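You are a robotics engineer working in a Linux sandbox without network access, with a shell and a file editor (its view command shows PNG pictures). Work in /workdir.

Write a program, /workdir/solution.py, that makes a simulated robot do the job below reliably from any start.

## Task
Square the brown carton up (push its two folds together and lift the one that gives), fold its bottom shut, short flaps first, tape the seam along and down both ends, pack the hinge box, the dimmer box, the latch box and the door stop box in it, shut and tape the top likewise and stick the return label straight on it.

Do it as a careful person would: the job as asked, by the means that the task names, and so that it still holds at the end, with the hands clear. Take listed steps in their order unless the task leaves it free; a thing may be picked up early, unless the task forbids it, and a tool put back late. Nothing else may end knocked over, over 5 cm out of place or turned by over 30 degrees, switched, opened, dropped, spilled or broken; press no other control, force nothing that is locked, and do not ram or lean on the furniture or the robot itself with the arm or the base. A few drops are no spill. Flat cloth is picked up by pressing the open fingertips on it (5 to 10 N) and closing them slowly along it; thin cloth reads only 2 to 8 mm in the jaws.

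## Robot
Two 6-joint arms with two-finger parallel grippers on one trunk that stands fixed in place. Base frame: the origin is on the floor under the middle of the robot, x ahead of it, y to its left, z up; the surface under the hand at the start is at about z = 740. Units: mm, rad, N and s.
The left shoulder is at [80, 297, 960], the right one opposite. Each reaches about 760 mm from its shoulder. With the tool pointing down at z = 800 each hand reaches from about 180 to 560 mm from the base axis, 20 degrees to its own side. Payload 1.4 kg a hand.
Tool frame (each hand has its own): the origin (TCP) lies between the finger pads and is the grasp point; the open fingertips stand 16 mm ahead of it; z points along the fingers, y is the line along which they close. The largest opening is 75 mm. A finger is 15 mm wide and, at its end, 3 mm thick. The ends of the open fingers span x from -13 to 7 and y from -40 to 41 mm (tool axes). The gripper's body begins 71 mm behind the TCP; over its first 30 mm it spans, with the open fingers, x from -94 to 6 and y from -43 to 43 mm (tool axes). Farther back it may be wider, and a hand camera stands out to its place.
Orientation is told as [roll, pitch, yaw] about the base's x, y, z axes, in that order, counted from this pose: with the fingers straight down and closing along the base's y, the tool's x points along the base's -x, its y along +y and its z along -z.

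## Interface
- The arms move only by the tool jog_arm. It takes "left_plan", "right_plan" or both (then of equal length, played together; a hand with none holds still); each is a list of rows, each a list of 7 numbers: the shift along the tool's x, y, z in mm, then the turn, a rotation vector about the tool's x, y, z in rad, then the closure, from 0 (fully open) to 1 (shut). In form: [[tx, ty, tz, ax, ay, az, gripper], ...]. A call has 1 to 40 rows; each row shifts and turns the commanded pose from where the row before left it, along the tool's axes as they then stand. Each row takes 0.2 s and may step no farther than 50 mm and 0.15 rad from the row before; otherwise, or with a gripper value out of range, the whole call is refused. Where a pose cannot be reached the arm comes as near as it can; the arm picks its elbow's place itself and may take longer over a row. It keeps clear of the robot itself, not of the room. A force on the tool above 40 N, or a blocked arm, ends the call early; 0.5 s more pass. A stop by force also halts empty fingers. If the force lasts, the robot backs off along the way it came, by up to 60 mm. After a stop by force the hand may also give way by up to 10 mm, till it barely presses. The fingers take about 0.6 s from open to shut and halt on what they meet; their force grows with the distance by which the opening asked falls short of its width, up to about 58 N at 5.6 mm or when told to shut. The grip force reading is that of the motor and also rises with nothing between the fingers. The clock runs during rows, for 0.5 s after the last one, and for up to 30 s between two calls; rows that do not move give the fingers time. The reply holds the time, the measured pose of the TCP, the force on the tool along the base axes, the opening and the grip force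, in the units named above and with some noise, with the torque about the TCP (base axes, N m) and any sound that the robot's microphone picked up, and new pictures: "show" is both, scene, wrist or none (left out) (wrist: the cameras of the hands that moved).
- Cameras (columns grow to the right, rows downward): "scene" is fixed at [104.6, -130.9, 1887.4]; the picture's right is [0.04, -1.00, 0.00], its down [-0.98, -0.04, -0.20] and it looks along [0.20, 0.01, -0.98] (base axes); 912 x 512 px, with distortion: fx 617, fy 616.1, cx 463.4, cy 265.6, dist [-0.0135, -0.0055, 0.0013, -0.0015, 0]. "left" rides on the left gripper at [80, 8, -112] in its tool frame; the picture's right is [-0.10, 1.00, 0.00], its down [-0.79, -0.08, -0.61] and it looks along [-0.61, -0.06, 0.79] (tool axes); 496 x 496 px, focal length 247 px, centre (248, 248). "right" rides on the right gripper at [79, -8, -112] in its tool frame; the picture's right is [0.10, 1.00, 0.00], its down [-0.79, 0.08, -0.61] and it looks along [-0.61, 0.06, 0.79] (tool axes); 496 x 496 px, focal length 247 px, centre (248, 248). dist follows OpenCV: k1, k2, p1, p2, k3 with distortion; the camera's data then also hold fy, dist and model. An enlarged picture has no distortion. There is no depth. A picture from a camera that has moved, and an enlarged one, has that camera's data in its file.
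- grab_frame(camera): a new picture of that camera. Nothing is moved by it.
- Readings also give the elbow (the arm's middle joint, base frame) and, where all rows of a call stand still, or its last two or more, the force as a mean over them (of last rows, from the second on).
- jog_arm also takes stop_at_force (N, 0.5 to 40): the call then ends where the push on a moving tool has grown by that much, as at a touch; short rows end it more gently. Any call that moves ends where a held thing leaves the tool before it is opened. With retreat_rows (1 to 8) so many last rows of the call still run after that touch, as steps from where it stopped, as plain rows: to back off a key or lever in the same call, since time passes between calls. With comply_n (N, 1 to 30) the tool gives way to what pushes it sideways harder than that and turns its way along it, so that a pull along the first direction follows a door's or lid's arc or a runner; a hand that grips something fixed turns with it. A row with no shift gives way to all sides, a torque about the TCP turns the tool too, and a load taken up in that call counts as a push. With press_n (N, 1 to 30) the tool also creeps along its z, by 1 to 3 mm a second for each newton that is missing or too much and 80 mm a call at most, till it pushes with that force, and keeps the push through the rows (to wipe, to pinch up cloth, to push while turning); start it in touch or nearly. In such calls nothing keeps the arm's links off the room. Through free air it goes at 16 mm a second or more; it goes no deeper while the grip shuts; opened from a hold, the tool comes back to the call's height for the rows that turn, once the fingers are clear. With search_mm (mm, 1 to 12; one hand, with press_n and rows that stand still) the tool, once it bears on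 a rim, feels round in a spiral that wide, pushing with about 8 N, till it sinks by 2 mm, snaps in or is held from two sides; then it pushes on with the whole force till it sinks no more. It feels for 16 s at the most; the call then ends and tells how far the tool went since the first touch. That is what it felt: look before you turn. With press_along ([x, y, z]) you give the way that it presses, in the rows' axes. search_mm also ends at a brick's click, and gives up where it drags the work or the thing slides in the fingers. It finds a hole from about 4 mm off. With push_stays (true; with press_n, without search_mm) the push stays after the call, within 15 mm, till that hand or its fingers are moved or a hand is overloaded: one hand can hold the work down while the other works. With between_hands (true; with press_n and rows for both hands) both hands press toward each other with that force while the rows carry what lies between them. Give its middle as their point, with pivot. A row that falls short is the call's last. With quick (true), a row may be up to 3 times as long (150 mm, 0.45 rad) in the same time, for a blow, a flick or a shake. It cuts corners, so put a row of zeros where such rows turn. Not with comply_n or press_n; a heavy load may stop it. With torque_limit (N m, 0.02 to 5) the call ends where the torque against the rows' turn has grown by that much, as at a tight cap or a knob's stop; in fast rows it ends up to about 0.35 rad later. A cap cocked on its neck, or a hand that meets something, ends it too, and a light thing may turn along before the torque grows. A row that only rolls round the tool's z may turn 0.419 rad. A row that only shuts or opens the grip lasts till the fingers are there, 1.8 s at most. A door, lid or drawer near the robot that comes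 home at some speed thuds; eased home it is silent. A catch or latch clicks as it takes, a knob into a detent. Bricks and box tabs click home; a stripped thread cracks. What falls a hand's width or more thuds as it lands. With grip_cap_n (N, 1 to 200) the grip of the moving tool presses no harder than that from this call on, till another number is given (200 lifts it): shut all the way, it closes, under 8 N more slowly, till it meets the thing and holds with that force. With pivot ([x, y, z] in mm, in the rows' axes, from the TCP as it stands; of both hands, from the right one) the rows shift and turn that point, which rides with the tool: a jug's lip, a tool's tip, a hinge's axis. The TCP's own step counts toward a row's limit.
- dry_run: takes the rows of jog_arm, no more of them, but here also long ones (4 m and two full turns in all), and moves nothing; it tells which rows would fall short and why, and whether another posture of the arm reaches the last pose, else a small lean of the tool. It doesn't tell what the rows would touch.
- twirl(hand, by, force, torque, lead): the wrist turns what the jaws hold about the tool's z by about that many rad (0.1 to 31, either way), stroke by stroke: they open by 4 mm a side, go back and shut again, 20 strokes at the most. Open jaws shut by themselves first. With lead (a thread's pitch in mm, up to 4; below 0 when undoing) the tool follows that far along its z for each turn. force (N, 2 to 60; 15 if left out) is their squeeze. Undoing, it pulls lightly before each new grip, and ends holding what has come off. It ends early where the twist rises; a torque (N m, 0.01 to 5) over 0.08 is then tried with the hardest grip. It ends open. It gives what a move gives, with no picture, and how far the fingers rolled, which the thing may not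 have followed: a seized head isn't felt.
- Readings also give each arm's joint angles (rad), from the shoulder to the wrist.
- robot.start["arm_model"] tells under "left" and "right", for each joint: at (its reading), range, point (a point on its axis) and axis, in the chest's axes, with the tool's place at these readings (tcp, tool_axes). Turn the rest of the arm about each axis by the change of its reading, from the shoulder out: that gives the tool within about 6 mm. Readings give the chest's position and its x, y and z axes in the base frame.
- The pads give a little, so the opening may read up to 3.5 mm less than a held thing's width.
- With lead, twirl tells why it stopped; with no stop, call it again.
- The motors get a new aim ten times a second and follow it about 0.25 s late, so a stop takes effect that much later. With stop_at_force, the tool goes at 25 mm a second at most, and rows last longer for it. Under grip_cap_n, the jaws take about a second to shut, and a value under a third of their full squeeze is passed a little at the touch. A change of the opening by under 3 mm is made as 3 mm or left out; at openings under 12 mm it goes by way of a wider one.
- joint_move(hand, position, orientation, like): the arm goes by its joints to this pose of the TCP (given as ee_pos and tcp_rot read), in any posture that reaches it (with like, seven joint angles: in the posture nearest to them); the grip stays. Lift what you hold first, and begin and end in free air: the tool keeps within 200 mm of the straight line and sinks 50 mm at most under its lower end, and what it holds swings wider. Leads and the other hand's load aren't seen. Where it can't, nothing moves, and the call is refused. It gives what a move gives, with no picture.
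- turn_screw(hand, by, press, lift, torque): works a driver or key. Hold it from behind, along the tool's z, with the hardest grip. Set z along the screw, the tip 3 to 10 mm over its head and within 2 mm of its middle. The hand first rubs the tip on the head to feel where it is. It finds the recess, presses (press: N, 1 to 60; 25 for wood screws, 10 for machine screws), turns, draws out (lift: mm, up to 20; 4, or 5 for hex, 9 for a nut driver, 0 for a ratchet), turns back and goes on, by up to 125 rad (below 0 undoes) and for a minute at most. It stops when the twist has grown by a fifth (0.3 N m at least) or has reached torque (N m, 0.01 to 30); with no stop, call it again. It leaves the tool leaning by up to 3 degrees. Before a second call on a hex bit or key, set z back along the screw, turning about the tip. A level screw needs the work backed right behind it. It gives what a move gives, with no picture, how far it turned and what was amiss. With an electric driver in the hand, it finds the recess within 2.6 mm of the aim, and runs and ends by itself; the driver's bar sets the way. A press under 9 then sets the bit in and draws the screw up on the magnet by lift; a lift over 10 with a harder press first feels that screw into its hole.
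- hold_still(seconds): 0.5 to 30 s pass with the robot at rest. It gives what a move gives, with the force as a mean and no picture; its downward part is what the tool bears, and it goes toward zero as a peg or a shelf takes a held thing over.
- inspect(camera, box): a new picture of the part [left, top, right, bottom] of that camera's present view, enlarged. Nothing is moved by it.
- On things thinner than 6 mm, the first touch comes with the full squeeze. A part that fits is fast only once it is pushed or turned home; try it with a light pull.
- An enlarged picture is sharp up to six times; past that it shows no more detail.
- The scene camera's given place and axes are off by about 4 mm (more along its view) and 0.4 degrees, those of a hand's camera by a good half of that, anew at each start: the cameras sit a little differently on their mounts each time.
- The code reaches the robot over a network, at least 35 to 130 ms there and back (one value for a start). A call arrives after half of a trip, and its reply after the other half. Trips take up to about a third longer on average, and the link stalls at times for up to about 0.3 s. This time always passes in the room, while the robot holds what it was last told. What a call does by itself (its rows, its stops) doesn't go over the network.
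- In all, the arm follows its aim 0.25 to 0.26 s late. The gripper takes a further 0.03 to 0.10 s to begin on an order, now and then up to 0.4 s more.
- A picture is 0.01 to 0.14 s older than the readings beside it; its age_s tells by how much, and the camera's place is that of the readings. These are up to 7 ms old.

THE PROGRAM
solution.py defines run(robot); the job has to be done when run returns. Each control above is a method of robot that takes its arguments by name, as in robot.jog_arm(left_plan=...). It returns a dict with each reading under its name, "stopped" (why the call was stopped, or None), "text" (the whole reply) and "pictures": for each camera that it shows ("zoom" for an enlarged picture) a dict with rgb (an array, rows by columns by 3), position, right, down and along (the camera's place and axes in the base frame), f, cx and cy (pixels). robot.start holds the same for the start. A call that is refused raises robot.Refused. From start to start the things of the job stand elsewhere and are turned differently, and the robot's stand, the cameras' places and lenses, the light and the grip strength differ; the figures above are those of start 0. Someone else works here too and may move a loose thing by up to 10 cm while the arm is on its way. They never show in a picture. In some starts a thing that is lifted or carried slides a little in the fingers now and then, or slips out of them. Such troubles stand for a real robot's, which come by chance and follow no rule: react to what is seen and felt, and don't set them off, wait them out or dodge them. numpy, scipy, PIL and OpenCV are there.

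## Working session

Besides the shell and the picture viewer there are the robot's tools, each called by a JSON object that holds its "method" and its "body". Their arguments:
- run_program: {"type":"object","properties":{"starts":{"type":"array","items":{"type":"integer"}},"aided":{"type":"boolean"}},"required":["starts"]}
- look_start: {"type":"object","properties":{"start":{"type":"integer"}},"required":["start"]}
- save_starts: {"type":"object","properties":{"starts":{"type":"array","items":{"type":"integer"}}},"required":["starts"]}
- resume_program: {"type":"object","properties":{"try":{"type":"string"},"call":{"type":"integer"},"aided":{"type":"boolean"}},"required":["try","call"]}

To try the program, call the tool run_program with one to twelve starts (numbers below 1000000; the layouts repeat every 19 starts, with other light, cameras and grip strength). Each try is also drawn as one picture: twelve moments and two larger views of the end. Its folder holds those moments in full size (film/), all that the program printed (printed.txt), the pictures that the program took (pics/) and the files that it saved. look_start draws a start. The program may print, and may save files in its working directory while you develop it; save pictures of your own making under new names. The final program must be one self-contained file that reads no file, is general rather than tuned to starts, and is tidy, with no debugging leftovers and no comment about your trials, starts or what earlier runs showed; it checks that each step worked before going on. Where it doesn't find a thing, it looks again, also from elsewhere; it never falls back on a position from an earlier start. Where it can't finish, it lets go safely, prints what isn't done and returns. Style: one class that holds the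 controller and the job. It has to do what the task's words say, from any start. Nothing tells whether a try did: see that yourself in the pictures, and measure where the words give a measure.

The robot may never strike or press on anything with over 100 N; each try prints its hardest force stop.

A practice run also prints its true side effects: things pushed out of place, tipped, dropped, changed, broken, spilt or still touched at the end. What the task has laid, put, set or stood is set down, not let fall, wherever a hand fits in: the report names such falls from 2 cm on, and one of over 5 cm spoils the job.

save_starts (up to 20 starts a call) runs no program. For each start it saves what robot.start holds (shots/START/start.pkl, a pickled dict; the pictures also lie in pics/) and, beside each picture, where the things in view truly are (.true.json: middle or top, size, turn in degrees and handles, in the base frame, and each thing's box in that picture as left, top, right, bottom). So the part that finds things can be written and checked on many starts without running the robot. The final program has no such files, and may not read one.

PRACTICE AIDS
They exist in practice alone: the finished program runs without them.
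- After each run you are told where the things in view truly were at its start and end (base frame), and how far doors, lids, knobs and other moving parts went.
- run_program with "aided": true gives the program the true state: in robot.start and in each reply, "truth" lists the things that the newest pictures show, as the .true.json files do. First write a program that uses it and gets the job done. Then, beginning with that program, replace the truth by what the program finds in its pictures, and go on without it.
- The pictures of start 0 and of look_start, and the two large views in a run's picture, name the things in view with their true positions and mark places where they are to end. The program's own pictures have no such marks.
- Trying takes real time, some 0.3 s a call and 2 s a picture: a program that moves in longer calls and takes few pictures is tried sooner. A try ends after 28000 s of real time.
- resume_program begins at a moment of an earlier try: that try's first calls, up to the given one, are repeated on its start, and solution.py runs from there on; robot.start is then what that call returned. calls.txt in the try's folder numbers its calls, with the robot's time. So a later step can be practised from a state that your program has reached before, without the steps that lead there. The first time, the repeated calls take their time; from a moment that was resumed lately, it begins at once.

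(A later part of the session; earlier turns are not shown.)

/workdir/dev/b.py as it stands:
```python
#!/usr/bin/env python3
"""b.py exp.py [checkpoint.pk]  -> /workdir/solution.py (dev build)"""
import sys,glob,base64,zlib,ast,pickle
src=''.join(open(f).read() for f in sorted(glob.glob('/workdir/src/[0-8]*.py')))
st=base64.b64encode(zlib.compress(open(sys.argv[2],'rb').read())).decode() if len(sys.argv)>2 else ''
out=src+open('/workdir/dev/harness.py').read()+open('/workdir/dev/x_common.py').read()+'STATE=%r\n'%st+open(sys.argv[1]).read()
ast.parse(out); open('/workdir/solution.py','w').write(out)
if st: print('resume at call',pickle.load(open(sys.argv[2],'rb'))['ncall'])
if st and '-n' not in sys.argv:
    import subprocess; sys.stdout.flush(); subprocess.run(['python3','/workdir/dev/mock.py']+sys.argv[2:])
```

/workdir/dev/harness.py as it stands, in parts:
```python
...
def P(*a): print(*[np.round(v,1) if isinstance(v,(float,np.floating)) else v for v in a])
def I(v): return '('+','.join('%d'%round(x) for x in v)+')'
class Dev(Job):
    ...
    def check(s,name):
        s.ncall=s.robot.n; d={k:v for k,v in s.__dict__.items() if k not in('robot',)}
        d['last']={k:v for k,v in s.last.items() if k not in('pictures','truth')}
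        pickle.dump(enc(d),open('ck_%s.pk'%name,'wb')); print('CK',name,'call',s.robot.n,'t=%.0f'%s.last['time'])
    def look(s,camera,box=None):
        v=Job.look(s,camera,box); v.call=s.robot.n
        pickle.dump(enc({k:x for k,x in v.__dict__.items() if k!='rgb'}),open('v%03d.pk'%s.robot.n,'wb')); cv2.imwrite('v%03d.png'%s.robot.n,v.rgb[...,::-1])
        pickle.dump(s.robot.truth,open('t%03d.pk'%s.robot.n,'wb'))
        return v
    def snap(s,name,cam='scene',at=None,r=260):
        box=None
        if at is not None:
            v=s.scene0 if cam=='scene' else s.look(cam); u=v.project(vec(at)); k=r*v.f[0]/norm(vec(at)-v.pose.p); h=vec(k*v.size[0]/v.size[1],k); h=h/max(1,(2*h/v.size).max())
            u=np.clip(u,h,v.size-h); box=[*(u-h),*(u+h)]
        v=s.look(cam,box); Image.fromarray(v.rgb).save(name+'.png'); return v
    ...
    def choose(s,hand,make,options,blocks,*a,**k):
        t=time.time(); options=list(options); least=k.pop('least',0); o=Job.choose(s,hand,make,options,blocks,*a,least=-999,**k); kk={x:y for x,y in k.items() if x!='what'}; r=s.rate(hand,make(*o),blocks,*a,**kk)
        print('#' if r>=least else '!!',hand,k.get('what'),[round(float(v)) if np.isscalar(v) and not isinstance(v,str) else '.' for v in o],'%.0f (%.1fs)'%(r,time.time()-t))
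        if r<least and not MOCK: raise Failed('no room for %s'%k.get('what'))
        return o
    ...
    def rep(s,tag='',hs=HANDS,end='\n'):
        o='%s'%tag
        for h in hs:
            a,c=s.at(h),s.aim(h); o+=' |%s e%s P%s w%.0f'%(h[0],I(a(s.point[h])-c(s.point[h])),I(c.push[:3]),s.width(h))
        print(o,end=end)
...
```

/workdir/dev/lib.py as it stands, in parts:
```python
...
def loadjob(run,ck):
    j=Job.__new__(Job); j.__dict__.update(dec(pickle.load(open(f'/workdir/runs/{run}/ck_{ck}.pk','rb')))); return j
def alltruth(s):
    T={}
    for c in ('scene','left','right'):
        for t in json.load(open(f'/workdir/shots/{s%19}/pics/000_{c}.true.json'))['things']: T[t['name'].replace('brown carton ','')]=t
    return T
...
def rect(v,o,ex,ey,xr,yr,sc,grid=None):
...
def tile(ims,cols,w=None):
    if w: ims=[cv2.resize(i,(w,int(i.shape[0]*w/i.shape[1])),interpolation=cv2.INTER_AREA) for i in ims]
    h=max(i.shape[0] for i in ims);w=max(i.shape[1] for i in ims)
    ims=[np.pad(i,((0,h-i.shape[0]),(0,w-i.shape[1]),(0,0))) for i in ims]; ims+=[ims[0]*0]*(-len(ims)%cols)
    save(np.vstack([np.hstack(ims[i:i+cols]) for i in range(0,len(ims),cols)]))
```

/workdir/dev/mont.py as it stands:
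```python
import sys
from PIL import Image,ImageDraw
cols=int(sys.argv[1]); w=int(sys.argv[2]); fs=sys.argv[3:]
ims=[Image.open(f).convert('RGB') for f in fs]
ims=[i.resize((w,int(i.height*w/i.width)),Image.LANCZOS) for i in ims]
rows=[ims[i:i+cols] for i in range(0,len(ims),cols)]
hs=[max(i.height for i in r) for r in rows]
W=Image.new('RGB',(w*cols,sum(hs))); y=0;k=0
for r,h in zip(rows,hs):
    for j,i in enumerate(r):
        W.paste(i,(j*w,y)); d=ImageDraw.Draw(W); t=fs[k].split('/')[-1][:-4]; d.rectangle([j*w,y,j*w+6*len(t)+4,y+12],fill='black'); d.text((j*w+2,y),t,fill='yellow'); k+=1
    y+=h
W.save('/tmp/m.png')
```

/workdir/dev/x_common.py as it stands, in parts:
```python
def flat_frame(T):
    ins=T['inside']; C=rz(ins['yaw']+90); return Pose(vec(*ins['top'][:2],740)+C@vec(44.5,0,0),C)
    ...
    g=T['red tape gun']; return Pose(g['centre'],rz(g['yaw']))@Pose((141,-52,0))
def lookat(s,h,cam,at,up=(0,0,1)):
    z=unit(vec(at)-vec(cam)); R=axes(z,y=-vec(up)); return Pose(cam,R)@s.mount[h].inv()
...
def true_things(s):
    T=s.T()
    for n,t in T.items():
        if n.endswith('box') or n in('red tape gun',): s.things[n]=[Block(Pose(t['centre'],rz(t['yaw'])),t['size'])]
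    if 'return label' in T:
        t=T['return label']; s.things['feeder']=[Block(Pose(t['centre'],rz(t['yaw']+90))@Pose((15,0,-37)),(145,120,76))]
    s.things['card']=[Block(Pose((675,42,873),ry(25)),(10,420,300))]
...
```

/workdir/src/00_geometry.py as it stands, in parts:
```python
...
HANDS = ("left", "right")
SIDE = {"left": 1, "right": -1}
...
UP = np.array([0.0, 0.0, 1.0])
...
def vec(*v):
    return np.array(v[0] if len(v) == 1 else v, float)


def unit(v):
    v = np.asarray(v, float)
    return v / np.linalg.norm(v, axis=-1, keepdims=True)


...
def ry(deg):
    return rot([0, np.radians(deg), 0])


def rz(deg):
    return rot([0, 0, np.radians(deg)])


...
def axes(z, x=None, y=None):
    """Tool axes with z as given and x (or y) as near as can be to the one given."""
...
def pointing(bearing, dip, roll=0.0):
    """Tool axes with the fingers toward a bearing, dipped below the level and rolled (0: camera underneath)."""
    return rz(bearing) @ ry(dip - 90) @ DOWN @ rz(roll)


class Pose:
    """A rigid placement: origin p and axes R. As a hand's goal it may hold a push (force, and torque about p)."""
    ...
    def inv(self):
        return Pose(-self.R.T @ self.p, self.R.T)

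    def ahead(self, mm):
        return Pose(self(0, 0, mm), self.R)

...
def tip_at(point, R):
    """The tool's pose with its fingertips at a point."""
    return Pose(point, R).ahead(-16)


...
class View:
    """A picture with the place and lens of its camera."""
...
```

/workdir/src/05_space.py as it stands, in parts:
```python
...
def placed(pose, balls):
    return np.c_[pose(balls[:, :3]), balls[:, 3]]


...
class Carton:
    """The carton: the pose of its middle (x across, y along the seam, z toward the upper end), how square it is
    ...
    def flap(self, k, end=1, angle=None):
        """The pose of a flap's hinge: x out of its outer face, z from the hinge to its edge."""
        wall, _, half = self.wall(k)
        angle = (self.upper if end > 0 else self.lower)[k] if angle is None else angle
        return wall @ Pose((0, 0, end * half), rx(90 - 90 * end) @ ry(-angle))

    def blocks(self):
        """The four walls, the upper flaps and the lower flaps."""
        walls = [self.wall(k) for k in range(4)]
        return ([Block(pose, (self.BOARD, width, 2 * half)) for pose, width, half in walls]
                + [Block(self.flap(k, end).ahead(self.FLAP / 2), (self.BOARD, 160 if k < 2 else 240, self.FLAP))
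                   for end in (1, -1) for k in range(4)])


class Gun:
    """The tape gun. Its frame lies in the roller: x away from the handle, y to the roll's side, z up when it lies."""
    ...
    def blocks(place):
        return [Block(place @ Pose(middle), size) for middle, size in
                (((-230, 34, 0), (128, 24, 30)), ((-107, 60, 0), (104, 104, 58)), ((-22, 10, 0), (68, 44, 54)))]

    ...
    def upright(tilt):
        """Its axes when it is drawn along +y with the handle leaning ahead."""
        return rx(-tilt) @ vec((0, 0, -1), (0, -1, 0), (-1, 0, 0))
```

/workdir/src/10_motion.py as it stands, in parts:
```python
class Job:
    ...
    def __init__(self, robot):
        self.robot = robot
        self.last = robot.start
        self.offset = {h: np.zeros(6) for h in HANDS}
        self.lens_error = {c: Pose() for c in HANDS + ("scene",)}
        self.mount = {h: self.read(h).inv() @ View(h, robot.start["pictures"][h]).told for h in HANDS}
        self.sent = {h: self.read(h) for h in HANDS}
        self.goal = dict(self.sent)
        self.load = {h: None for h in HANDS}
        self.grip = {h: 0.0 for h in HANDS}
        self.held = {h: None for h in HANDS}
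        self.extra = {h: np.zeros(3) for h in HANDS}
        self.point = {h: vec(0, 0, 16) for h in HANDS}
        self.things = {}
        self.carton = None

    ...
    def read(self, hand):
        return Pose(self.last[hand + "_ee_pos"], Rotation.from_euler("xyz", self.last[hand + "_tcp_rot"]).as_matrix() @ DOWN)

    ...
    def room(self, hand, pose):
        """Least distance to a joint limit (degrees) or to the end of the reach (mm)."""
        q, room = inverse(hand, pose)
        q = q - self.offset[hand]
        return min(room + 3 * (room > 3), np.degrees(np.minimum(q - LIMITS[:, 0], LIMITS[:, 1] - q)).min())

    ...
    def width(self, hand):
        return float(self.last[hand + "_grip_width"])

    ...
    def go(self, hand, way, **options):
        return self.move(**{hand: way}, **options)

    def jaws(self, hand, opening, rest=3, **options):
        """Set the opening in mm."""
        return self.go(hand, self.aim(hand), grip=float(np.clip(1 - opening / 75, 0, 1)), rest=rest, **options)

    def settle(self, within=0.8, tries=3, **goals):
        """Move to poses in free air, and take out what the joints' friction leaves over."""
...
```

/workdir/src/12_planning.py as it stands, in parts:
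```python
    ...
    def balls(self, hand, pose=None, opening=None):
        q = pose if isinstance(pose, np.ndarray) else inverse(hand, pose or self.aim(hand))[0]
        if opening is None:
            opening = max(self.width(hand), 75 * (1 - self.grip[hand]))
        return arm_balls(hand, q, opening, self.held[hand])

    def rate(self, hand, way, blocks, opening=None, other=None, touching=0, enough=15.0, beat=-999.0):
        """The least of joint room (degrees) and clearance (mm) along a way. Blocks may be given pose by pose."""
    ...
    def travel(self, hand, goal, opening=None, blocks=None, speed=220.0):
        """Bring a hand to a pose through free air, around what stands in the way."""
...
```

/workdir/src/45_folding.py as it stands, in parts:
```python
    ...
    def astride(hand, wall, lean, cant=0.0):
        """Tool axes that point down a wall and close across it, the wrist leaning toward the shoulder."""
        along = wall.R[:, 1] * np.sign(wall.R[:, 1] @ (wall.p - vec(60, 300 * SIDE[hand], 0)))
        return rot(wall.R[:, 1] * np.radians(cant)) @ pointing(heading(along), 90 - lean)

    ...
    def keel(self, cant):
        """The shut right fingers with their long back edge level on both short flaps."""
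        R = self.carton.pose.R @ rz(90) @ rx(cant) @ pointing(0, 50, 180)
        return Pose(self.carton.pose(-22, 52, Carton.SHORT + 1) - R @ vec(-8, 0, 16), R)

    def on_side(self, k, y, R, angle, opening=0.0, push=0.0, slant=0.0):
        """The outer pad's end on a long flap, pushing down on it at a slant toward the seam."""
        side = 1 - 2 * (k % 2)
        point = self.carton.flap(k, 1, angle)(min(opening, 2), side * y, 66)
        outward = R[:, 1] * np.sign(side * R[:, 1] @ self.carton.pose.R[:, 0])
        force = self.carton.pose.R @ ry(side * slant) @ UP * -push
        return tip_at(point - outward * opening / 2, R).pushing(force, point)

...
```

View /tmp/m.png

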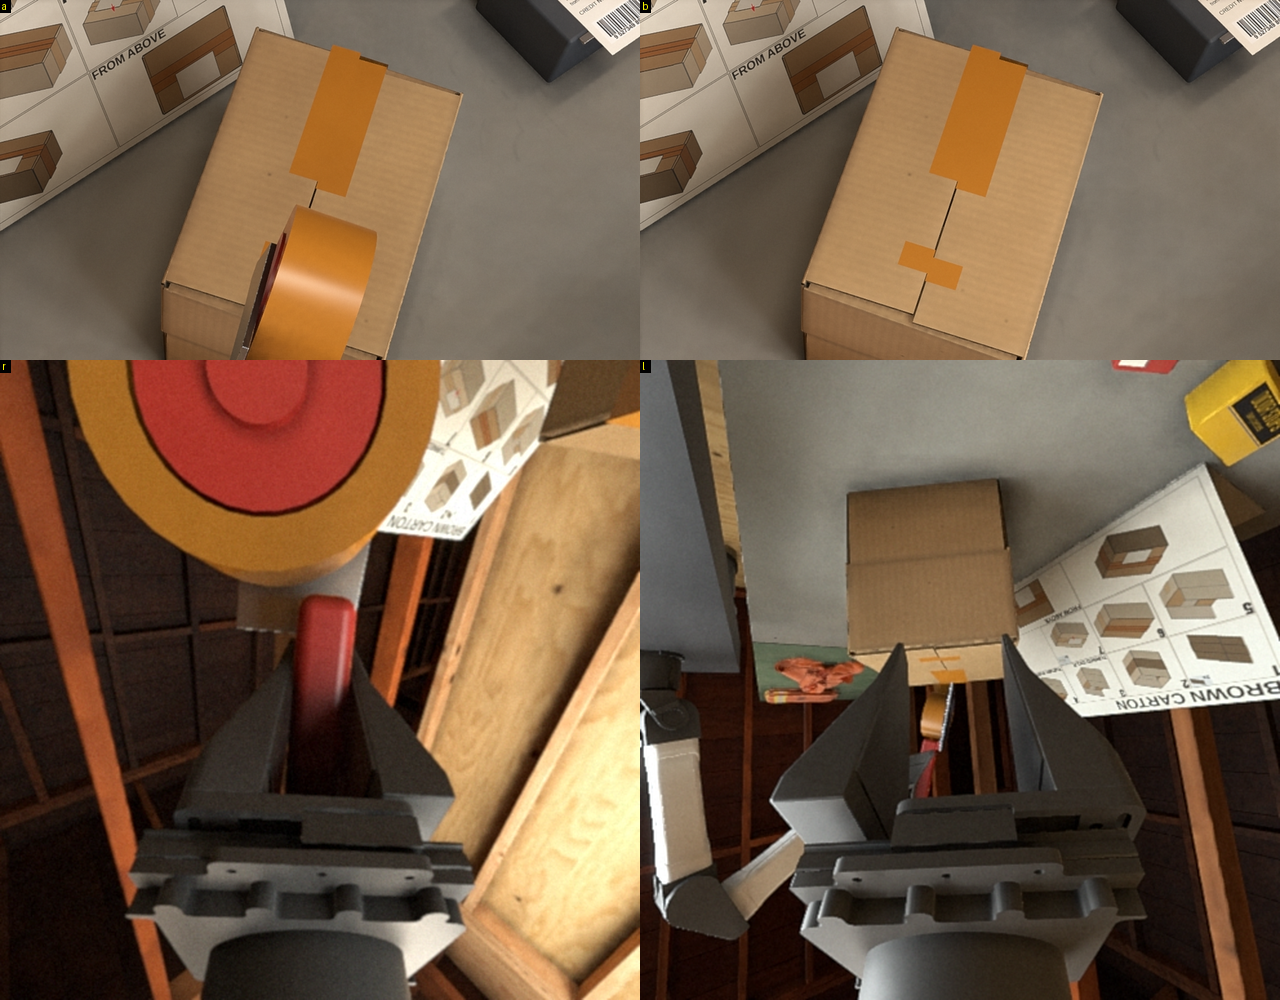

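```bash
cd /workdir && cat > /tmp/q1.py <<'EOF'
exec(open('/workdir/dev/lib.py').read())
j=loadjob('050_start8','start'); j.offset={h:np.zeros(6) for h in HANDS}; j.things={}
for name,grasp,d in (('fore',Gun.FOREHAND,-1),('back',Gun.BACKHAND,1)):
  j.held['right']=placed(grasp.inv(),Gun.BALLS)
  for cx,cy,yaw in ((420,-20,35),(420,-20,50),(420,40,50),(420,40,65),(480,0,45)):
    for h in (876,792):
        C=Pose((cx,cy,h),rz(yaw)); j.carton=Carton(C,90,[90]*4,[0]*4 if h>800 else [90]*4)
        G=lambda y,z,t:C@Pose(R=rz(90-90*d))@Pose((0,y,z),Gun.upright(t))@grasp
        rooms=[max(j.room('right',G(y,z,t)) for t in ts) for y,z,ts in ((-135,5,(-20,0,12)),(-135,65,(-20,0,12)),(0,65,(0,20,45)),(135,65,(45,55)),(135,5,(45,55)))]
        best=(-99,)
        for t in ((12,0) if d<0 else (45,60,75)):
            other=np.vstack([j.balls('right',G(d*y,z,t),20) for y,z in ((135,5),(135,65),(100,65))])
            for x,y,b,dip,roll in product((60,),(-60,0,60,100),(-90,-60,-30,0),(30,50,70),(0,90,-90)):
                p=tip_at(C(x,y,55),pointing(b,dip,roll)); r=j.rate('left',[p],j.blocks('carton'),0,other,enough=50,beat=best[0])
                if r>best[0]: best=(round(r),t,x,y,b,dip,roll)
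        print(name,cx,cy,yaw,h,I(rooms),best)
EOF
python3 /tmp/q1.py
```

```text
fore 420 -20 35 876 (-194,-213,-194,-232,-218) (29, 12, 60, 100, -90, 30, -90)
fore 420 -20 35 792 (-177,-188,-173,-214,-208) (29, 12, 60, 100, -90, 30, -90)
fore 420 -20 50 876 (-170,-189,-191,-275,-263) (15, 12, 60, 100, -90, 30, -90)
fore 420 -20 50 792 (-152,-164,-166,-259,-253) (13, 12, 60, 100, -90, 30, -90)
fore 420 40 50 876 (-217,-235,-232,-296,-284) (35, 12, 60, 100, -60, 30, -90)
fore 420 40 50 792 (-200,-211,-208,-280,-274) (31, 12, 60, 100, -60, 30, -90)
fore 420 40 65 876 (-180,-196,-218,-334,-322) (29, 12, 60, 0, -90, 30, -90)
fore 420 40 65 792 (-165,-175,-194,-319,-313) (28, 0, 60, 100, -90, 30, -90)
fore 480 0 45 876 (-232,-249,-249,-323,-312) (39, 12, 60, 100, -60, 30, -90)
fore 480 0 45 792 (-215,-226,-226,-308,-302) (43, 12, 60, 100, -60, 30, -90)
back 420 -20 35 876 (60,68,67,32,32) (-18, 45, 60, 100, -90, 30, 0)
back 420 -20 35 792 (47,56,50,32,32) (2, 75, 60, 60, -90, 30, 0)
back 420 -20 50 876 (58,58,65,44,44) (13, 45, 60, 60, -90, 30, -90)
back 420 -20 50 792 (53,58,53,44,44) (33, 75, 60, 0, -90, 30, 0)
back 420 40 50 876 (66,66,74,43,43) (-1, 45, 60, 100, -90, 30, 0)
back 420 40 50 792 (58,66,59,43,43) (24, 75, 60, 60, -90, 30, 0)
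back 420 40 65 876 (50,50,70,57,49) (30, 45, 60, -60, -90, 30, 0)
back 420 40 65 792 (50,50,55,46,39) (50, 75, 60, -60, -60, 30, 0)
back 480 0 45 876 (64,64,76,47,47) (1, 45, 60, 100, -90, 30, 0)
back 480 0 45 792 (63,64,65,47,47) (5, 75, 60, 100, -90, 30, 0)
```

```bash
cd /workdir && nproc && cat > /tmp/q2.py <<'EOF'
exec(open('/workdir/dev/lib.py').read())
from multiprocessing import Pool
j=loadjob('050_start8','start'); j.offset={h:np.zeros(6) for h in HANDS}; j.things={}
grasp=Gun.BACKHAND
def best(hand,make,opts,blocks,opening=None,other=None):
    b=(-99,None)
    for o in opts:
        r=j.rate(hand,make(*o),blocks,opening,other,enough=40,beat=b[0])
        if r>b[0]: b=(r,o)
    return b if b[1] else (-99,o)
def one(a):
    cx,cy,yaw=a; out=[]
    for h in (876,792):
        C=Pose((cx,cy,h),rz(yaw)); c=j.carton=Carton(C,90,[0]*4,[0]*4 if h>800 else [90]*4); j.held['right']=None; B=j.blocks('carton'); r=[]
        for k,hand in enumerate(HANDS):
            wall=c.wall(k)[0]
            r.append(best(hand,lambda l:[Pose(c.flap(k)(0,SIDE[hand]*27,74),j.astride(hand,wall,l))+(0,0,u) for u in (0,40)],product((20,28,36,44)),B,55)[0])
            r.append(best(hand,lambda l:[tip_at(wall(-i,SIDE[hand]*27,47+u),j.astride(hand,wall,l)) for i,u in ((0,60),(80,58),(80,-22),(0,-24))],product((10,18,26)),B,55)[0])
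        r.append(best('right',lambda ca:[j.keel(ca)+u*UP for u in (0,100)],product((0,-8,-14)),B,0)[0])
        far=lambda lean,angle,tilt:j.on_side(2,94,C.R@ry(-tilt)@pointing(-90,90-lean),angle)
        r.append(best('left',lambda l:[far(l,*a) for a in ((0,0),(42,42),(90,0),(90,-10))],product((42,36,30,24)),B,20)[0])
        near=lambda lean,cant,angle:j.on_side(3,-35,j.astride('right',c.wall(3)[0],lean,cant),angle)
        r.append(best('right',lambda *o:[near(o[0],25,0).ahead(-40)]+[near(*o,a) for a in (0,90)],product((25,15,35),(6,12)),B,40)[0])
        j.held['right']=placed(grasp.inv(),Gun.BALLS)
        G=lambda y,z,t:C@Pose((0,y,z),Gun.upright(t))@grasp
        r.append(j.rate('right',[G(-135,15,5),G(-135,70,5),G(135,70,50),G(135,15,50)],B,20,enough=40))
        b=-99
        for t in (48,70,90):
            way=[G(y,z,t) for y,z in ((140,15),(140,65))]
            other=np.vstack([j.balls('right',w,20) for w in way])
            b=max(b,min(j.rate('right',way,B,20,enough=40),best('left',lambda y,be,dip,roll:[tip_at(C(65,y,55),pointing(be,dip,roll))],product((0,80),(-105,-90,-70),(20,35),(0,-50,-90)),B,0,other)[0]))
        r.append(b); out.append(r)
    return a,np.min(out,0)
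with Pool() as p: R=p.map(one,list(product((340,380,420,460,500,540),(-140,-100,-60,-20,20,60),(25,35,45,55,65))))
pickle.dump(R,open('/tmp/map.pk','wb'))
for cx in (340,380,420,460,500,540):
    for a,r in sorted([x for x in R if x[0][0]==cx],key=lambda x:-x[1].min())[:3]: print(a,I(r))
    for a,r in sorted([x for x in R if x[0][0]==cx],key=lambda x:-x[1][:-1].min())[:1]: print('  nohold',a,I(r))
EOF
time python3 /tmp/q2.py
```

```text
2
(340, -60, 35) (-5,-3,40,35,19,40,17,-7,-4)
(340, -60, 45) (2,2,40,33,8,22,21,-7,-6)
(340, -20, 45) (1,4,40,33,13,22,15,-8,-7)
  nohold (340, -60, 25) (1,3,40,36,26,40,21,-7,-17)
(380, 20, 55) (2,5,40,25,-6,30,26,-7,-4)
(380, -20, 45) (-7,-3,40,31,6,40,21,-7,-4)
(380, -20, 55) (6,4,40,26,-7,30,30,-7,-4)
  nohold (380, 20, 25) (16,14,40,33,17,35,28,-6,-34)
(420, -20, 45) (-7,-10,40,26,-2,40,23,-3,-1)
(420, 20, 45) (-3,-2,40,25,-2,40,19,-3,-10)
(420, -100, 25) (3,-17,40,34,17,40,18,25,-19)
  nohold (420, -20, 25) (16,7,40,33,26,40,21,23,-43)
(460, -20, 35) (4,-9,40,26,3,40,17,34,-16)
(460, 20, 45) (-3,-7,40,13,-18,40,19,32,-11)
(460, -60, 35) (-5,-23,40,27,1,40,20,36,-8)
  nohold (460, -20, 25) (20,3,40,30,19,38,18,27,-42)
(500, -20, 35) (5,-19,40,14,-15,40,15,39,-25)
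(500, -60, 25) (14,-30,40,26,6,32,14,33,-29)
(500, 20, 35) (13,-5,40,0,-19,40,8,38,-34)
  nohold (500, -20, 25) (22,-9,40,24,8,31,14,27,-39)
(540, -20, 25) (21,-30,40,-1,-18,8,8,16,-26)
(540, 20, 25) (28,-8,39,-11,-27,11,-7,-22,-44)
(540, -20, 35) (5,-43,27,-22,-45,37,12,40,-22)
  nohold (540, 20, 25) (28,-8,39,-11,-27,11,-7,-22,-44)
real	0m8.605s
user	0m16.741s
sys	0m0.040s
```

```bash
cd /workdir && python3 - <<'EOF'
t=open('/tmp/q2.py').read()
i=t.index("        for k,hand in enumerate(HANDS):"); k=t.index("        far=lambda")
t=t[:i]+t[k:]
t=t.replace("product((42,36,30,24))","product((42,36,30))").replace("G(135,70,50),G(135,15,50)","G(135,70,45),G(135,15,45)").replace("(48,70,90)","(45,60)")
t=t.replace("product((0,80),(-105,-90,-70),(20,35),(0,-50,-90))","product((-40,20,80),(-105,-90,-70),(20,35),(0,-90))").replace("(25,35,45,55,65)","(45,55,65,75,85)").replace("(-140,-100,-60,-20,20,60)","(-100,-60,-20,20,60,100)")
t=t[:t.index("    for a,r in sorted([x for x in R if x[0][0]==cx],key=lambda x:-x[1].min())[:3]")]+'''    for yaw in (55,65,75,85):
        for a,r in sorted([x for x in R if x[0][0]==cx and x[0][2]==yaw],key=lambda x:-x[1].min())[:1]: print(a,I(r),end='   ')
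    print()
'''
open('/tmp/q3.py','w').write(t)
EOF
time python3 /tmp/q3.py; python3 - <<'EOF'
exec(open('/workdir/dev/lib.py').read())
for s in range(19):
    T=alltruth(s); f=lambda n:(I(T[n]['centre'][:2])+'%d'%T[n]['yaw']) if n in T else '-'
    print(s,*[f(n) for n in ('brown carton','red tape gun','return label','hinge box','dimmer box','latch box','door stop box')])
EOF
```

```text
(340, 100, 55) (-6,13,-5,-8)   (340, -100, 65) (-7,39,-10,-12)   (340, 60, 75) (-7,37,-18,-23)   (340, -20, 85) (-9,40,-24,-29)   
(380, -100, 55) (16,37,0,0)   (380, -100, 65) (-2,40,0,0)   (380, -100, 75) (-7,40,0,0)   (380, -20, 85) (-7,40,1,-1)   
(420, 20, 55) (40,28,4,2)   (420, 100, 65) (31,27,6,3)   (420, -20, 75) (15,40,14,10)   (420, -20, 85) (3,40,-8,5)   
(460, -60, 55) (40,37,32,33)   (460, 20, 65) (40,36,30,35)   (460, -60, 75) (24,40,-3,9)   (460, -20, 85) (9,40,-42,7)   
(500, -60, 55) (40,37,35,35)   (500, -60, 65) (38,40,0,22)   (500, -60, 75) (29,40,-37,12)   (500, -20, 85) (13,40,-77,11)   
(540, -60, 55) (40,35,2,31)   (540, -60, 65) (40,39,-33,26)   (540, -60, 75) (32,40,-71,17)   (540, -20, 85) (15,37,-112,16)   
0 (248,116)-84 (380,-359)3 (315,-545)-67 (212,306)-147 (343,360)-47 (533,53)119 (477,191)-150
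1 (363,109)-73 (504,-230)4 (436,-440)-78 (378,297)-175 (314,411)138 (612,282)-78 (457,453)-34
2 - (519,-145)7 (524,-342)-77 (350,395)94 (431,543)0 (686,470)-144 (557,471)-9
3 (454,94)-91 (467,-297)1 (547,-432)-91 (422,362)162 (612,295)-5 (541,393)92 (653,150)-8
4 - - (631,-307)-85 (323,444)-68 (431,485)-105 (632,495)91 (661,351)-172
5 - (512,-191)-2 (531,-358)-101 (397,406)146 (590,495)-67 (759,445)168 (674,348)130
6 (405,155)-93 (459,-214)-7 (459,-424)-70 (349,374)-88 (531,391)120 (664,255)-96 (622,99)-71
7 (448,107)-96 - (494,-426)-96 (356,306)56 (448,328)-98 (352,422)41 (656,370)70
8 (353,120)-89 (379,-271)3 (464,-403)-89 (352,436)-103 (543,418)-9 (405,316)115 (550,297)-1
9 (420,145)-73 - (523,-398)-73 (354,449)-154 (634,457)-34 (480,370)-67 (673,332)-54
10 (394,79)-97 (516,-232)5 (558,-428)-101 (274,328)-75 (655,389)29 (368,403)176 (484,336)-56
11 (355,154)-82 (453,-259)9 (434,-428)-110 (268,425)-90 (368,435)92 (503,336)-148 (623,446)55
12 - - (547,-427)-80 (249,319)-92 (339,334)-106 (455,304)-171 (622,338)82
13 (424,59)-86 - (563,-457)-86 (300,309)86 (612,132)130 (483,252)34 (603,367)108
14 (443,131)-82 - (380,-447)-71 (277,312)-115 (263,446)176 (388,373)89 (538,406)36
15 (506,145)-90 (523,-246)2 (604,-381)-90 (397,365)-91 (484,365)-92 (571,364)-88 (715,397)93
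16 - (405,-279)-11 (325,-447)-115 (262,372)-76 (367,340)-88 (456,361)-104 (537,331)77
17 (451,72)-82 (432,-290)4 (535,-480)-90 (363,297)87 (371,443)97 (559,368)10 (737,332)-80
18 (276,-171)-133 - (-12,-621)-133 (347,65)-134 (461,-278)-146 (417,6)-101 (578,-145)43
real	0m4.312s
user	0m8.192s
sys	0m0.084s
```

```bash
cd /workdir && cat > /tmp/q4.py <<'EOF'
exec(open('/workdir/dev/lib.py').read())
ims=[]
for s in range(19):
    st=pickle.load(open(f'/workdir/shots/{s}/start.pkl','rb')); v=View('scene',st['pictures']['scene'])
    im=rect(v,(0,0,740),(0,-1,0),(1,0,0),(-750,850),(-50,950),0.3,200); cv2.putText(im,str(s),(20,40),0,1,(255,0,0),2); ims.append(im)
tile(ims,4)
EOF
python3 /tmp/q4.py
```

```text
(no output)
```

View /tmp/m.png

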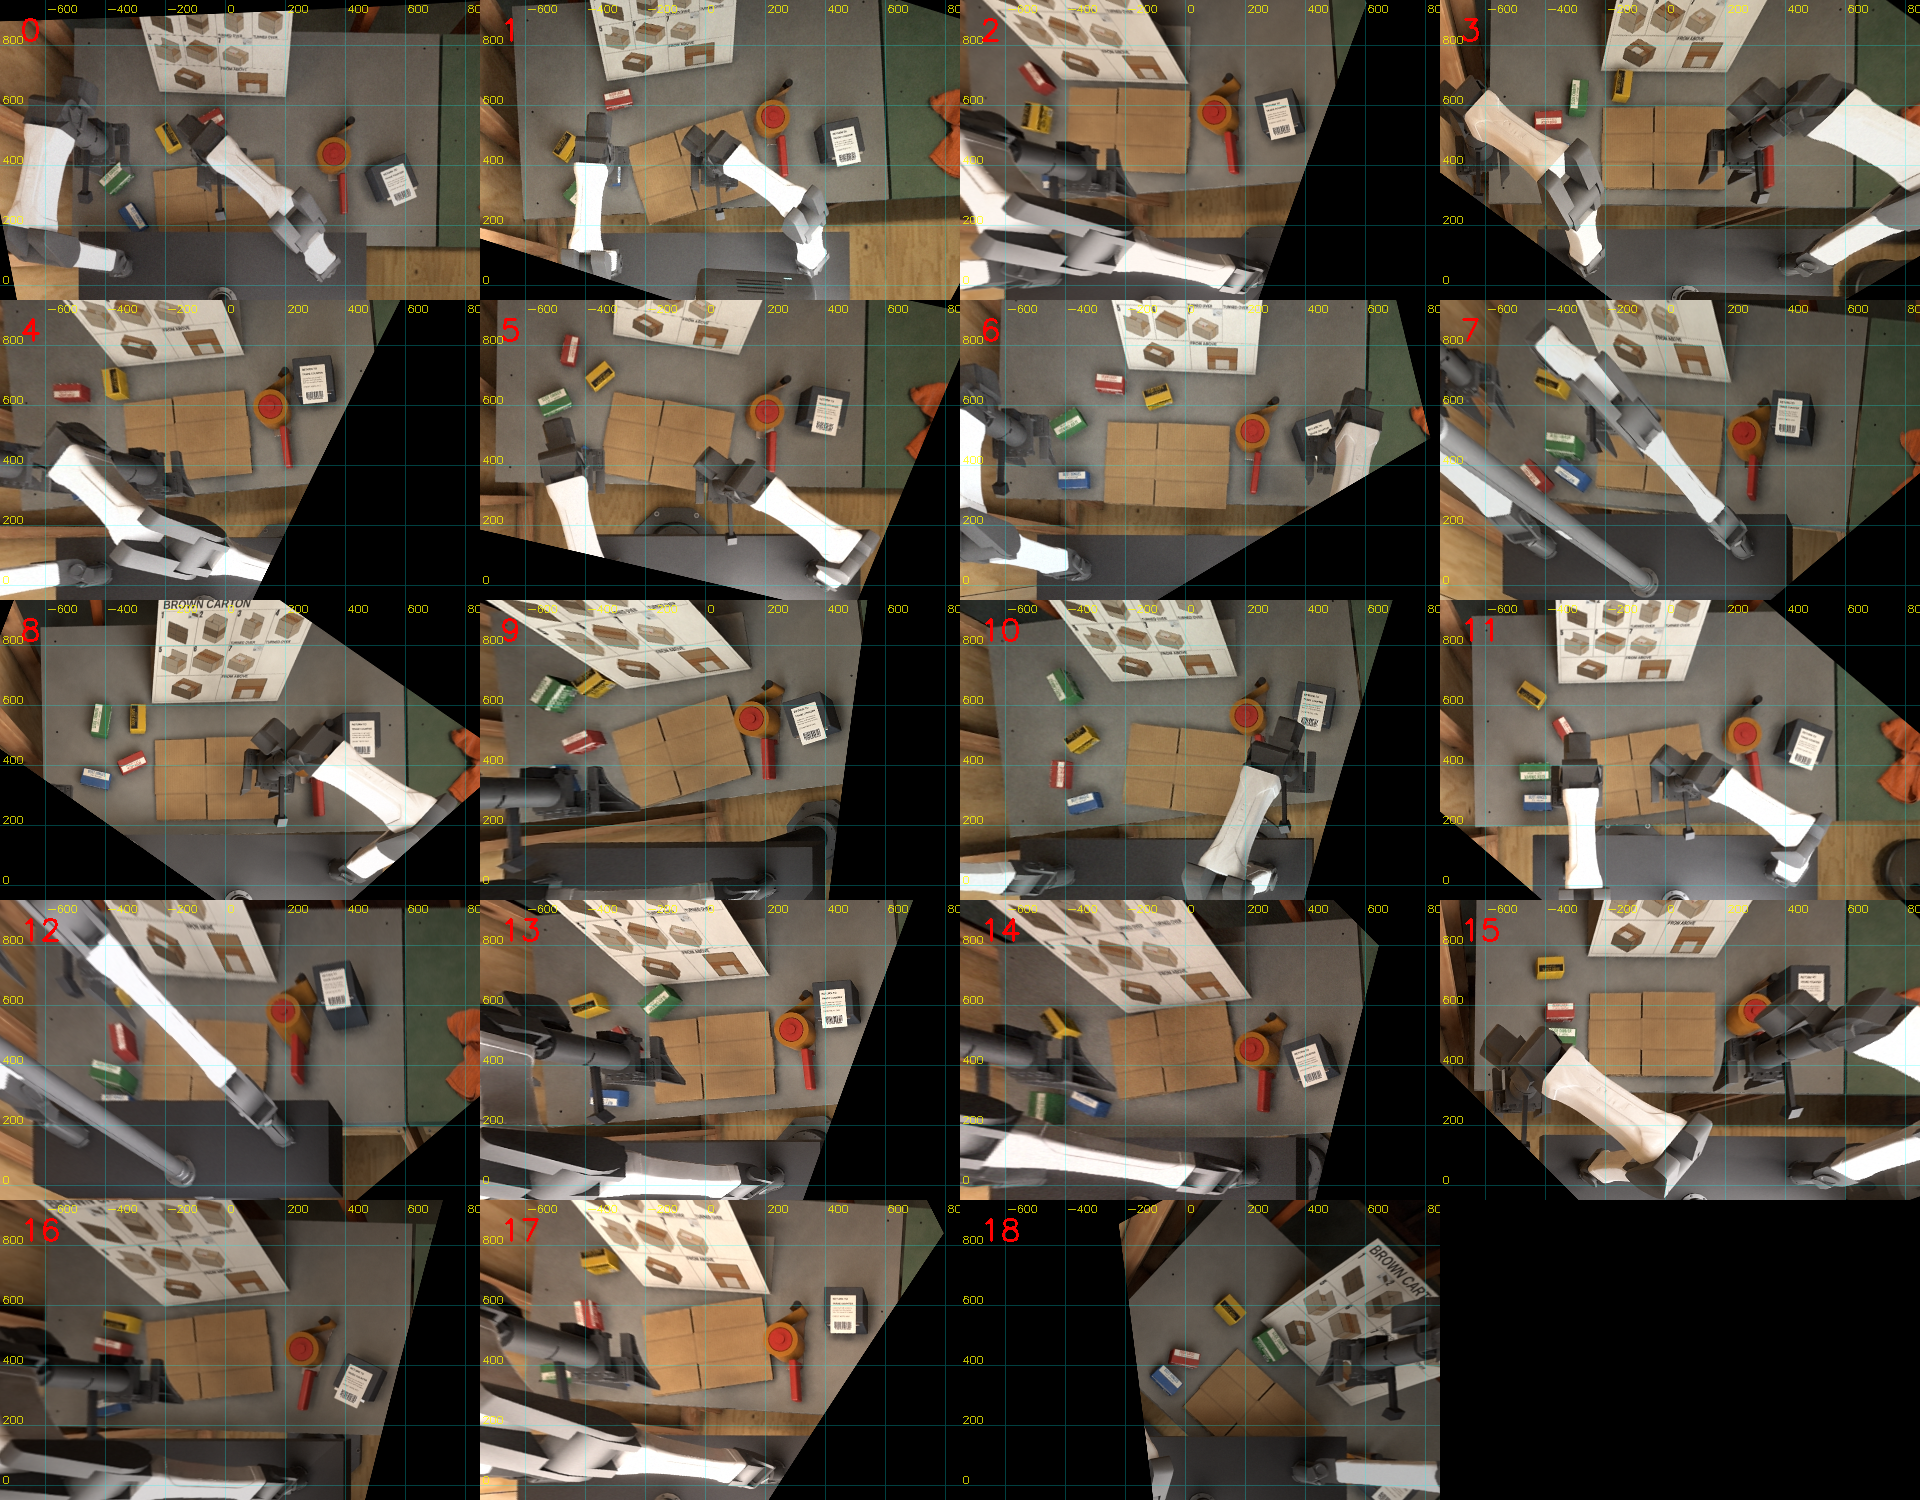

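```bash
cd /workdir && cat > /tmp/q5.py <<'EOF'
exec(open('/workdir/dev/lib.py').read())
j=loadjob('050_start8','start'); j.offset={h:np.zeros(6) for h in HANDS}; j.things={}; j.carton=None; j.held['right']=None
for s in range(19):
    T=alltruth(s); t=T['return label']; L=Pose(t['centre'],rz(t['yaw']+90))
    if s==8: print(t,T.get('label feeder'))
    o=''
    for dip in (0,12,25,40):
        R=[(round(j.rate('right',[p.ahead(-35),p,p+40*UP],j.blocks(),25,enough=30)),-abs(b),b,roll) for b in range(-90,91,15) for roll in (90,-90) for p in [L@Pose((-52,0,0),pointing(b,dip,roll))]]
        ok=sorted({r[2] for r in R if r[0]>5}); o+=' | d%d %s'%(dip,(ok[0],ok[-1]) if ok else max(R)[0])
    print(s,I(L.p),round(L.yaw()),o)
EOF
python3 /tmp/q5.py
```

```text
0 (315,-545,815) 23  | d0 -17 | d12 (-30, -15) | d25 (-30, 0) | d40 (-90, 15)
1 (436,-440,815) 12  | d0 -17 | d12 (-90, 30) | d25 (-90, 45) | d40 (-90, 45)
2 (524,-342,815) 13  | d0 -5 | d12 (-90, 45) | d25 (-90, 45) | d40 (-90, 60)
3 (547,-432,815) -1  | d0 2 | d12 (-75, 45) | d25 (-90, 60) | d40 (-90, 60)
4 (631,-307,815) 5  | d0 (-60, 45) | d12 (-60, 60) | d25 (-75, 60) | d40 (-75, 60)
5 (531,-358,815) -11  | d0 -3 | d12 (-60, 75) | d25 (-75, 75) | d40 (-75, 90)
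6 (459,-424,815) 20  | d0 -10 | d12 (-90, 30) | d25 (-90, 30) | d40 (-90, 45)
7 (494,-426,815) -6  | d0 -6 | d12 (-75, 60) | d25 (-90, 60) | d40 (-90, 75)
{'name': 'return label', 'centre': [464.0, -403.0, 815.0], 'size': [76.0, 114.0, 0.0], 'yaw': -89.0, 'tilt': 0, 'foot_top_z': [814.0, 816.0], 'box': [0, 297, 24, 324]} None
8 (464,-403,815) 1  | d0 -18 | d12 (-90, 45) | d25 (-90, 60) | d40 (-90, 75)
9 (523,-398,815) 17  | d0 0 | d12 (-90, 30) | d25 (-90, 45) | d40 (-90, 45)
10 (558,-428,815) -11  | d0 5 | d12 (-75, 60) | d25 (-75, 60) | d40 (-75, 75)
11 (434,-428,815) -20  | d0 -17 | d12 (-60, 60) | d25 (-75, 75) | d40 (-90, 90)
12 (547,-427,815) 10  | d0 4 | d12 (-90, 30) | d25 (-90, 45) | d40 (-90, 45)
13 (563,-457,815) 4  | d0 (30, 30) | d12 (-90, 45) | d25 (-90, 45) | d40 (-90, 45)
14 (380,-447,815) 19  | d0 -17 | d12 (-90, 15) | d25 (-90, 30) | d40 (-90, 45)
15 (604,-381,815) 0  | d0 (-60, 45) | d12 (-75, 60) | d25 (-75, 60) | d40 (-75, 60)
16 (325,-447,815) -25  | d0 -17 | d12 (-90, -75) | d25 (-90, 75) | d40 (-90, 90)
17 (535,-480,815) 0  | d0 2 | d12 (-90, 45) | d25 (-90, 45) | d40 (-90, 45)
18 (-12,-621,815) -43  | d0 -17 | d12 0 | d25 (15, 15) | d40 (-90, 30)
```

```bash
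cd /workdir && cat > dev/e16.py <<'EOF'
def run(robot):
    s=Dev(robot); T={}
    for cam in ('left','right','scene'): s.look(cam); T.update(s.T())
    true_things(s); t=T['return label']; L=Pose(t['centre'],rz(t['yaw']+90)); F=flat_frame(T)
    def lab(n,at,r=110):
        s.snap(n,'left',at=at,r=r); t=s.T().get('return label',{}); P(n,t.get('centre'),t.get('yaw'),t.get('tilt'),t.get('size'),'w',s.width('right'),s.last.get('sound') or ''); s.rep('',['right'])
    s.travel('left',lookat(s,'left',(400,-60,860),L(-30,0,-10),up=(0,0,-1)),75)
    g=L@Pose((-52,0,2),pointing(0,20,-90))
    s.travel('right',g.ahead(-35),24); lab('a',L(-30,0,0))
    s.settle(right=g); lab('b',L(-30,0,0)); s.snap('br','right')
    s.jaws('right',0); lab('c',L(-30,0,0))
    s.go('right',g+L.R@vec(-10,0,15),speed=30,rest=2); lab('d',L(-30,0,0))
    s.go('right',g+L.R@vec(-30,0,40),speed=30,rest=2); lab('e',L(-30,0,20))
    s.go('right',g+L.R@vec(-60,0,100),speed=30,rest=2); lab('f',L(-60,0,50)); s.snap('fr','right')
    s.check('lab')
EOF
python3 dev/b.py dev/e16.py runs/006_start8/ck_cal.pk
```

```text
resume at call 24
  !! room right -19.2 call 29
  !! room right -16.8 call 32
  !! room right -7.6 call 33
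  !! room right -4.4 call 34
  !! room right -4.5 call 35
  !! room right -4.5 call 39
  !! room right -10.2 call 42
  !! room right -9.5 call 45
  !! room right -2.8 call 48
mock: 22 s
```

```bash
cd /workdir && python3 - <<'EOF'
t=open('dev/e16.py').read()
t=t.replace("g=L@Pose((-52,0,2),pointing(0,20,-90))","""mk=lambda d,b,r:L@Pose((-52,0,2),pointing(b,d,r))
    g=mk(*s.choose('right',lambda *o:[mk(*o).ahead(-35),mk(*o),mk(*o)+L.R@vec(-30,0,100)],product((20,25,30),(0,15,-15,30,-30,45,-45),(90,-90)),s.blocks('feeder'),24,enough=3,what='label'))""").replace("(-60,0,100)","(-30,0,100)").replace("(400,-60,860)","(480,-60,930)").replace("up=(0,0,-1)","up=(0,0,1)")
open('dev/e16.py','w').write(t)
EOF
python3 dev/b.py dev/e16.py runs/006_start8/ck_cal.pk
```

```text
resume at call 24
  !! room left -30.2 call 28
# right label [20, 15, 90] 3 (0.0s)
mock: 21 s
```

```bash
cd /workdir && cat >> dev/x_common.py <<'EOF'
def watch(s,h,at,cams,avoid=None):
    def mk(c,a):
        z=unit(vec(at)-vec(c)); return [Pose(c,axes(z,x=(0,0,1))@rz(a))@s.mount[h].inv()]
    o=s.choose(h,mk,product(cams,range(0,360,20)),s.blocks(),75,avoid,enough=10,what='watch'); s.travel(h,mk(*o)[0],75)
EOF
sed -i "s/s.travel('left',lookat.*/watch(s,'left',L(-30,0,30),[(440,-60,900),(400,-30,900),(350,0,900),(300,0,950)])/" dev/e16.py; python3 dev/b.py dev/e16.py runs/006_start8/ck_cal.pk
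```

```text
resume at call 24
# left watch ['.', 0] 10 (0.0s)
# right label [20, 15, 90] 3 (0.0s)
mock: 19 s
```

{"method": "resume_program", "body": {"try": "006_start8", "call": 24, "aided": true}}

```text
start 8: the program ran to its end; ended at 46 s after 25 calls; force stops 0; side effects: returns label is still touched; picture: runs/058_start8/film.png
truly, at the start (base frame, mm): brown carton middle [353.0, 120.0, 742.0], turned -89.0 degrees; hinge box middle [352.0, 436.0, 754.0], turned -103.0 degrees; brown carton inside top [308.0, 119.0, 828.0], turned -89.0 degrees; dimmer box middle [543.0, 418.0, 759.0], turned -9.0 degrees; latch box middle [405.0, 316.0, 756.0], turned 115.0 degrees; door stop box middle [550.0, 297.0, 757.0], turned -1.0 degrees; return label middle [464.0, -403.0, 815.0], turned -89.0 degrees; brown carton back bottom flap middle [262.0, -52.0, 752.0], turned to 0.0 degrees (shut 90.0, open 0.0); brown carton back wall middle [356.0, -50.0, 752.0], turned to 178.0 degrees (shut 90.0, open 0.0); brown carton front bottom flap middle [259.0, 118.0, 742.0], turned to 0.0 degrees (shut 90.0, open 0.0); brown carton left bottom flap middle [262.0, 153.0, 749.0], turned to 0.0 degrees (shut 90.0, open 0.0); brown carton back top flap middle [450.0, -48.0, 752.0], turned to 0.0 degrees (shut 90.0, open 0.0); brown carton left wall middle [352.0, 155.0, 749.0], turned to 2.0 degrees (shut 90.0, open 0.0); brown carton front top flap middle [447.0, 122.0, 742.0], turned to 0.0 degrees (shut 90.0, open 0.0); brown carton left top flap middle [442.0, 157.0, 749.0], turned to 0.0 degrees (shut 90.0, open 0.0); red tape gun middle [379.0, -271.0, 769.0], turned 3.0 degrees
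truly, at the end (base frame, mm): brown carton middle [353.0, 120.0, 742.0], turned -89.0 degrees; hinge box middle [352.0, 436.0, 754.0], turned -103.0 degrees; brown carton inside top [308.0, 119.0, 828.0], turned -89.0 degrees; dimmer box middle [543.0, 418.0, 759.0], turned -9.0 degrees; latch box middle [405.0, 316.0, 756.0], turned 115.0 degrees; door stop box middle [550.0, 297.0, 757.0], turned -1.0 degrees; return label middle [424.0, -402.0, 893.0], turned -87.0 degrees; red tape gun middle [379.0, -271.0, 769.0], turned 3.0 degrees; label feeder middle [490.0, -403.0, 777.0], turned -89.0 degrees; brown carton back top flap middle [450.0, -48.0, 752.0], turned to 0.0 degrees (shut 90.0, open 0.0); brown carton back wall middle [356.0, -50.0, 752.0], turned to 178.0 degrees (shut 90.0, open 0.0); brown carton back bottom flap middle [262.0, -52.0, 752.0], turned to 0.0 degrees (shut 90.0, open 0.0); brown carton front top flap middle [447.0, 122.0, 742.0], turned to 0.0 degrees (shut 90.0, open 0.0); leaflet middle [708.0, 42.0, 873.0], turned -89.0 degrees; brown carton left top flap middle [442.0, 157.0, 749.0], turned to 0.0 degrees (shut 90.0, open 0.0); brown carton left wall middle [352.0, 155.0, 749.0], turned to 2.0 degrees (shut 90.0, open 0.0)
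truly, parts that move: brown carton back bottom flap turns from 90 (shut) to 0 (open) degrees: 0 at the start, 0 to 0 on the way, 0 at the end; brown carton back wall turns from 90 (shut) to 0 (open) degrees: 178 at the start, 178 to 178 on the way, 178 at the end; brown carton front bottom flap turns from 90 (shut) to 0 (open) degrees: 0 at the start, 0 to 0 on the way, 0 at the end; brown carton left bottom flap turns from 90 (shut) to 0 (open) degrees: 0 at the start, 0 to 0 on the way, 0 at the end; brown carton back top flap turns from 90 (shut) to 0 (open) degrees: 0 at the start, 0 to 0 on the way, 0 at the end; brown carton left wall turns from 90 (shut) to 0 (open) degrees: 2 at the start, 2 to 2 on the way, 2 at the end; brown carton front top flap turns from 90 (shut) to 0 (open) degrees: 0 at the start, 0 to 0 on the way, 0 at the end; brown carton left top flap turns from 90 (shut) to 0 (open) degrees: 0 at the start, 0 to 0 on the way, 0 at the end
# left watch ['.', 0] 10 (0.0s)
# right label [20, 15, 90] 3 (0.0s)
a [464.0, -403.0, 815.0] -89.0 0 [76.0, 114.0, 0.0] w 23.9 
 |r e(0,-2,1) P(0,0,0) w24
b [464.0, -403.0, 815.0] -89.0 0 [76.0, 114.0, 0.0] w 23.9 
 |r e(-1,0,0) P(0,0,0) w24
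c [465.0, -403.0, 822.0] -88.0 3 [76.0, 114.0, 0.0] w 0.2 
 |r e(1,0,6) P(0,0,0) w0
d [453.0, -399.0, 827.0] -87.0 10 [76.0, 114.0, 0.0] w 0.2 
 |r e(0,1,-1) P(0,0,0) w0
e [431.0, -402.0, 839.0] -87.0 26 [76.0, 114.0, 0.0] w 0.2 
 |r e(2,0,-1) P(0,0,0) w0
f [424.0, -402.0, 893.0] -87.0 34 [76.0, 114.0, 0.0] w 0.2 
 |r e(-1,1,-2) P(0,0,0) w0
CK lab call 49 t=46
```

```bash
cd /workdir/runs/058_start8 && python3 ../../dev/mont.py 4 420 a.png b.png c.png d.png e.png f.png br.png fr.png
```

```text
(no output)
```

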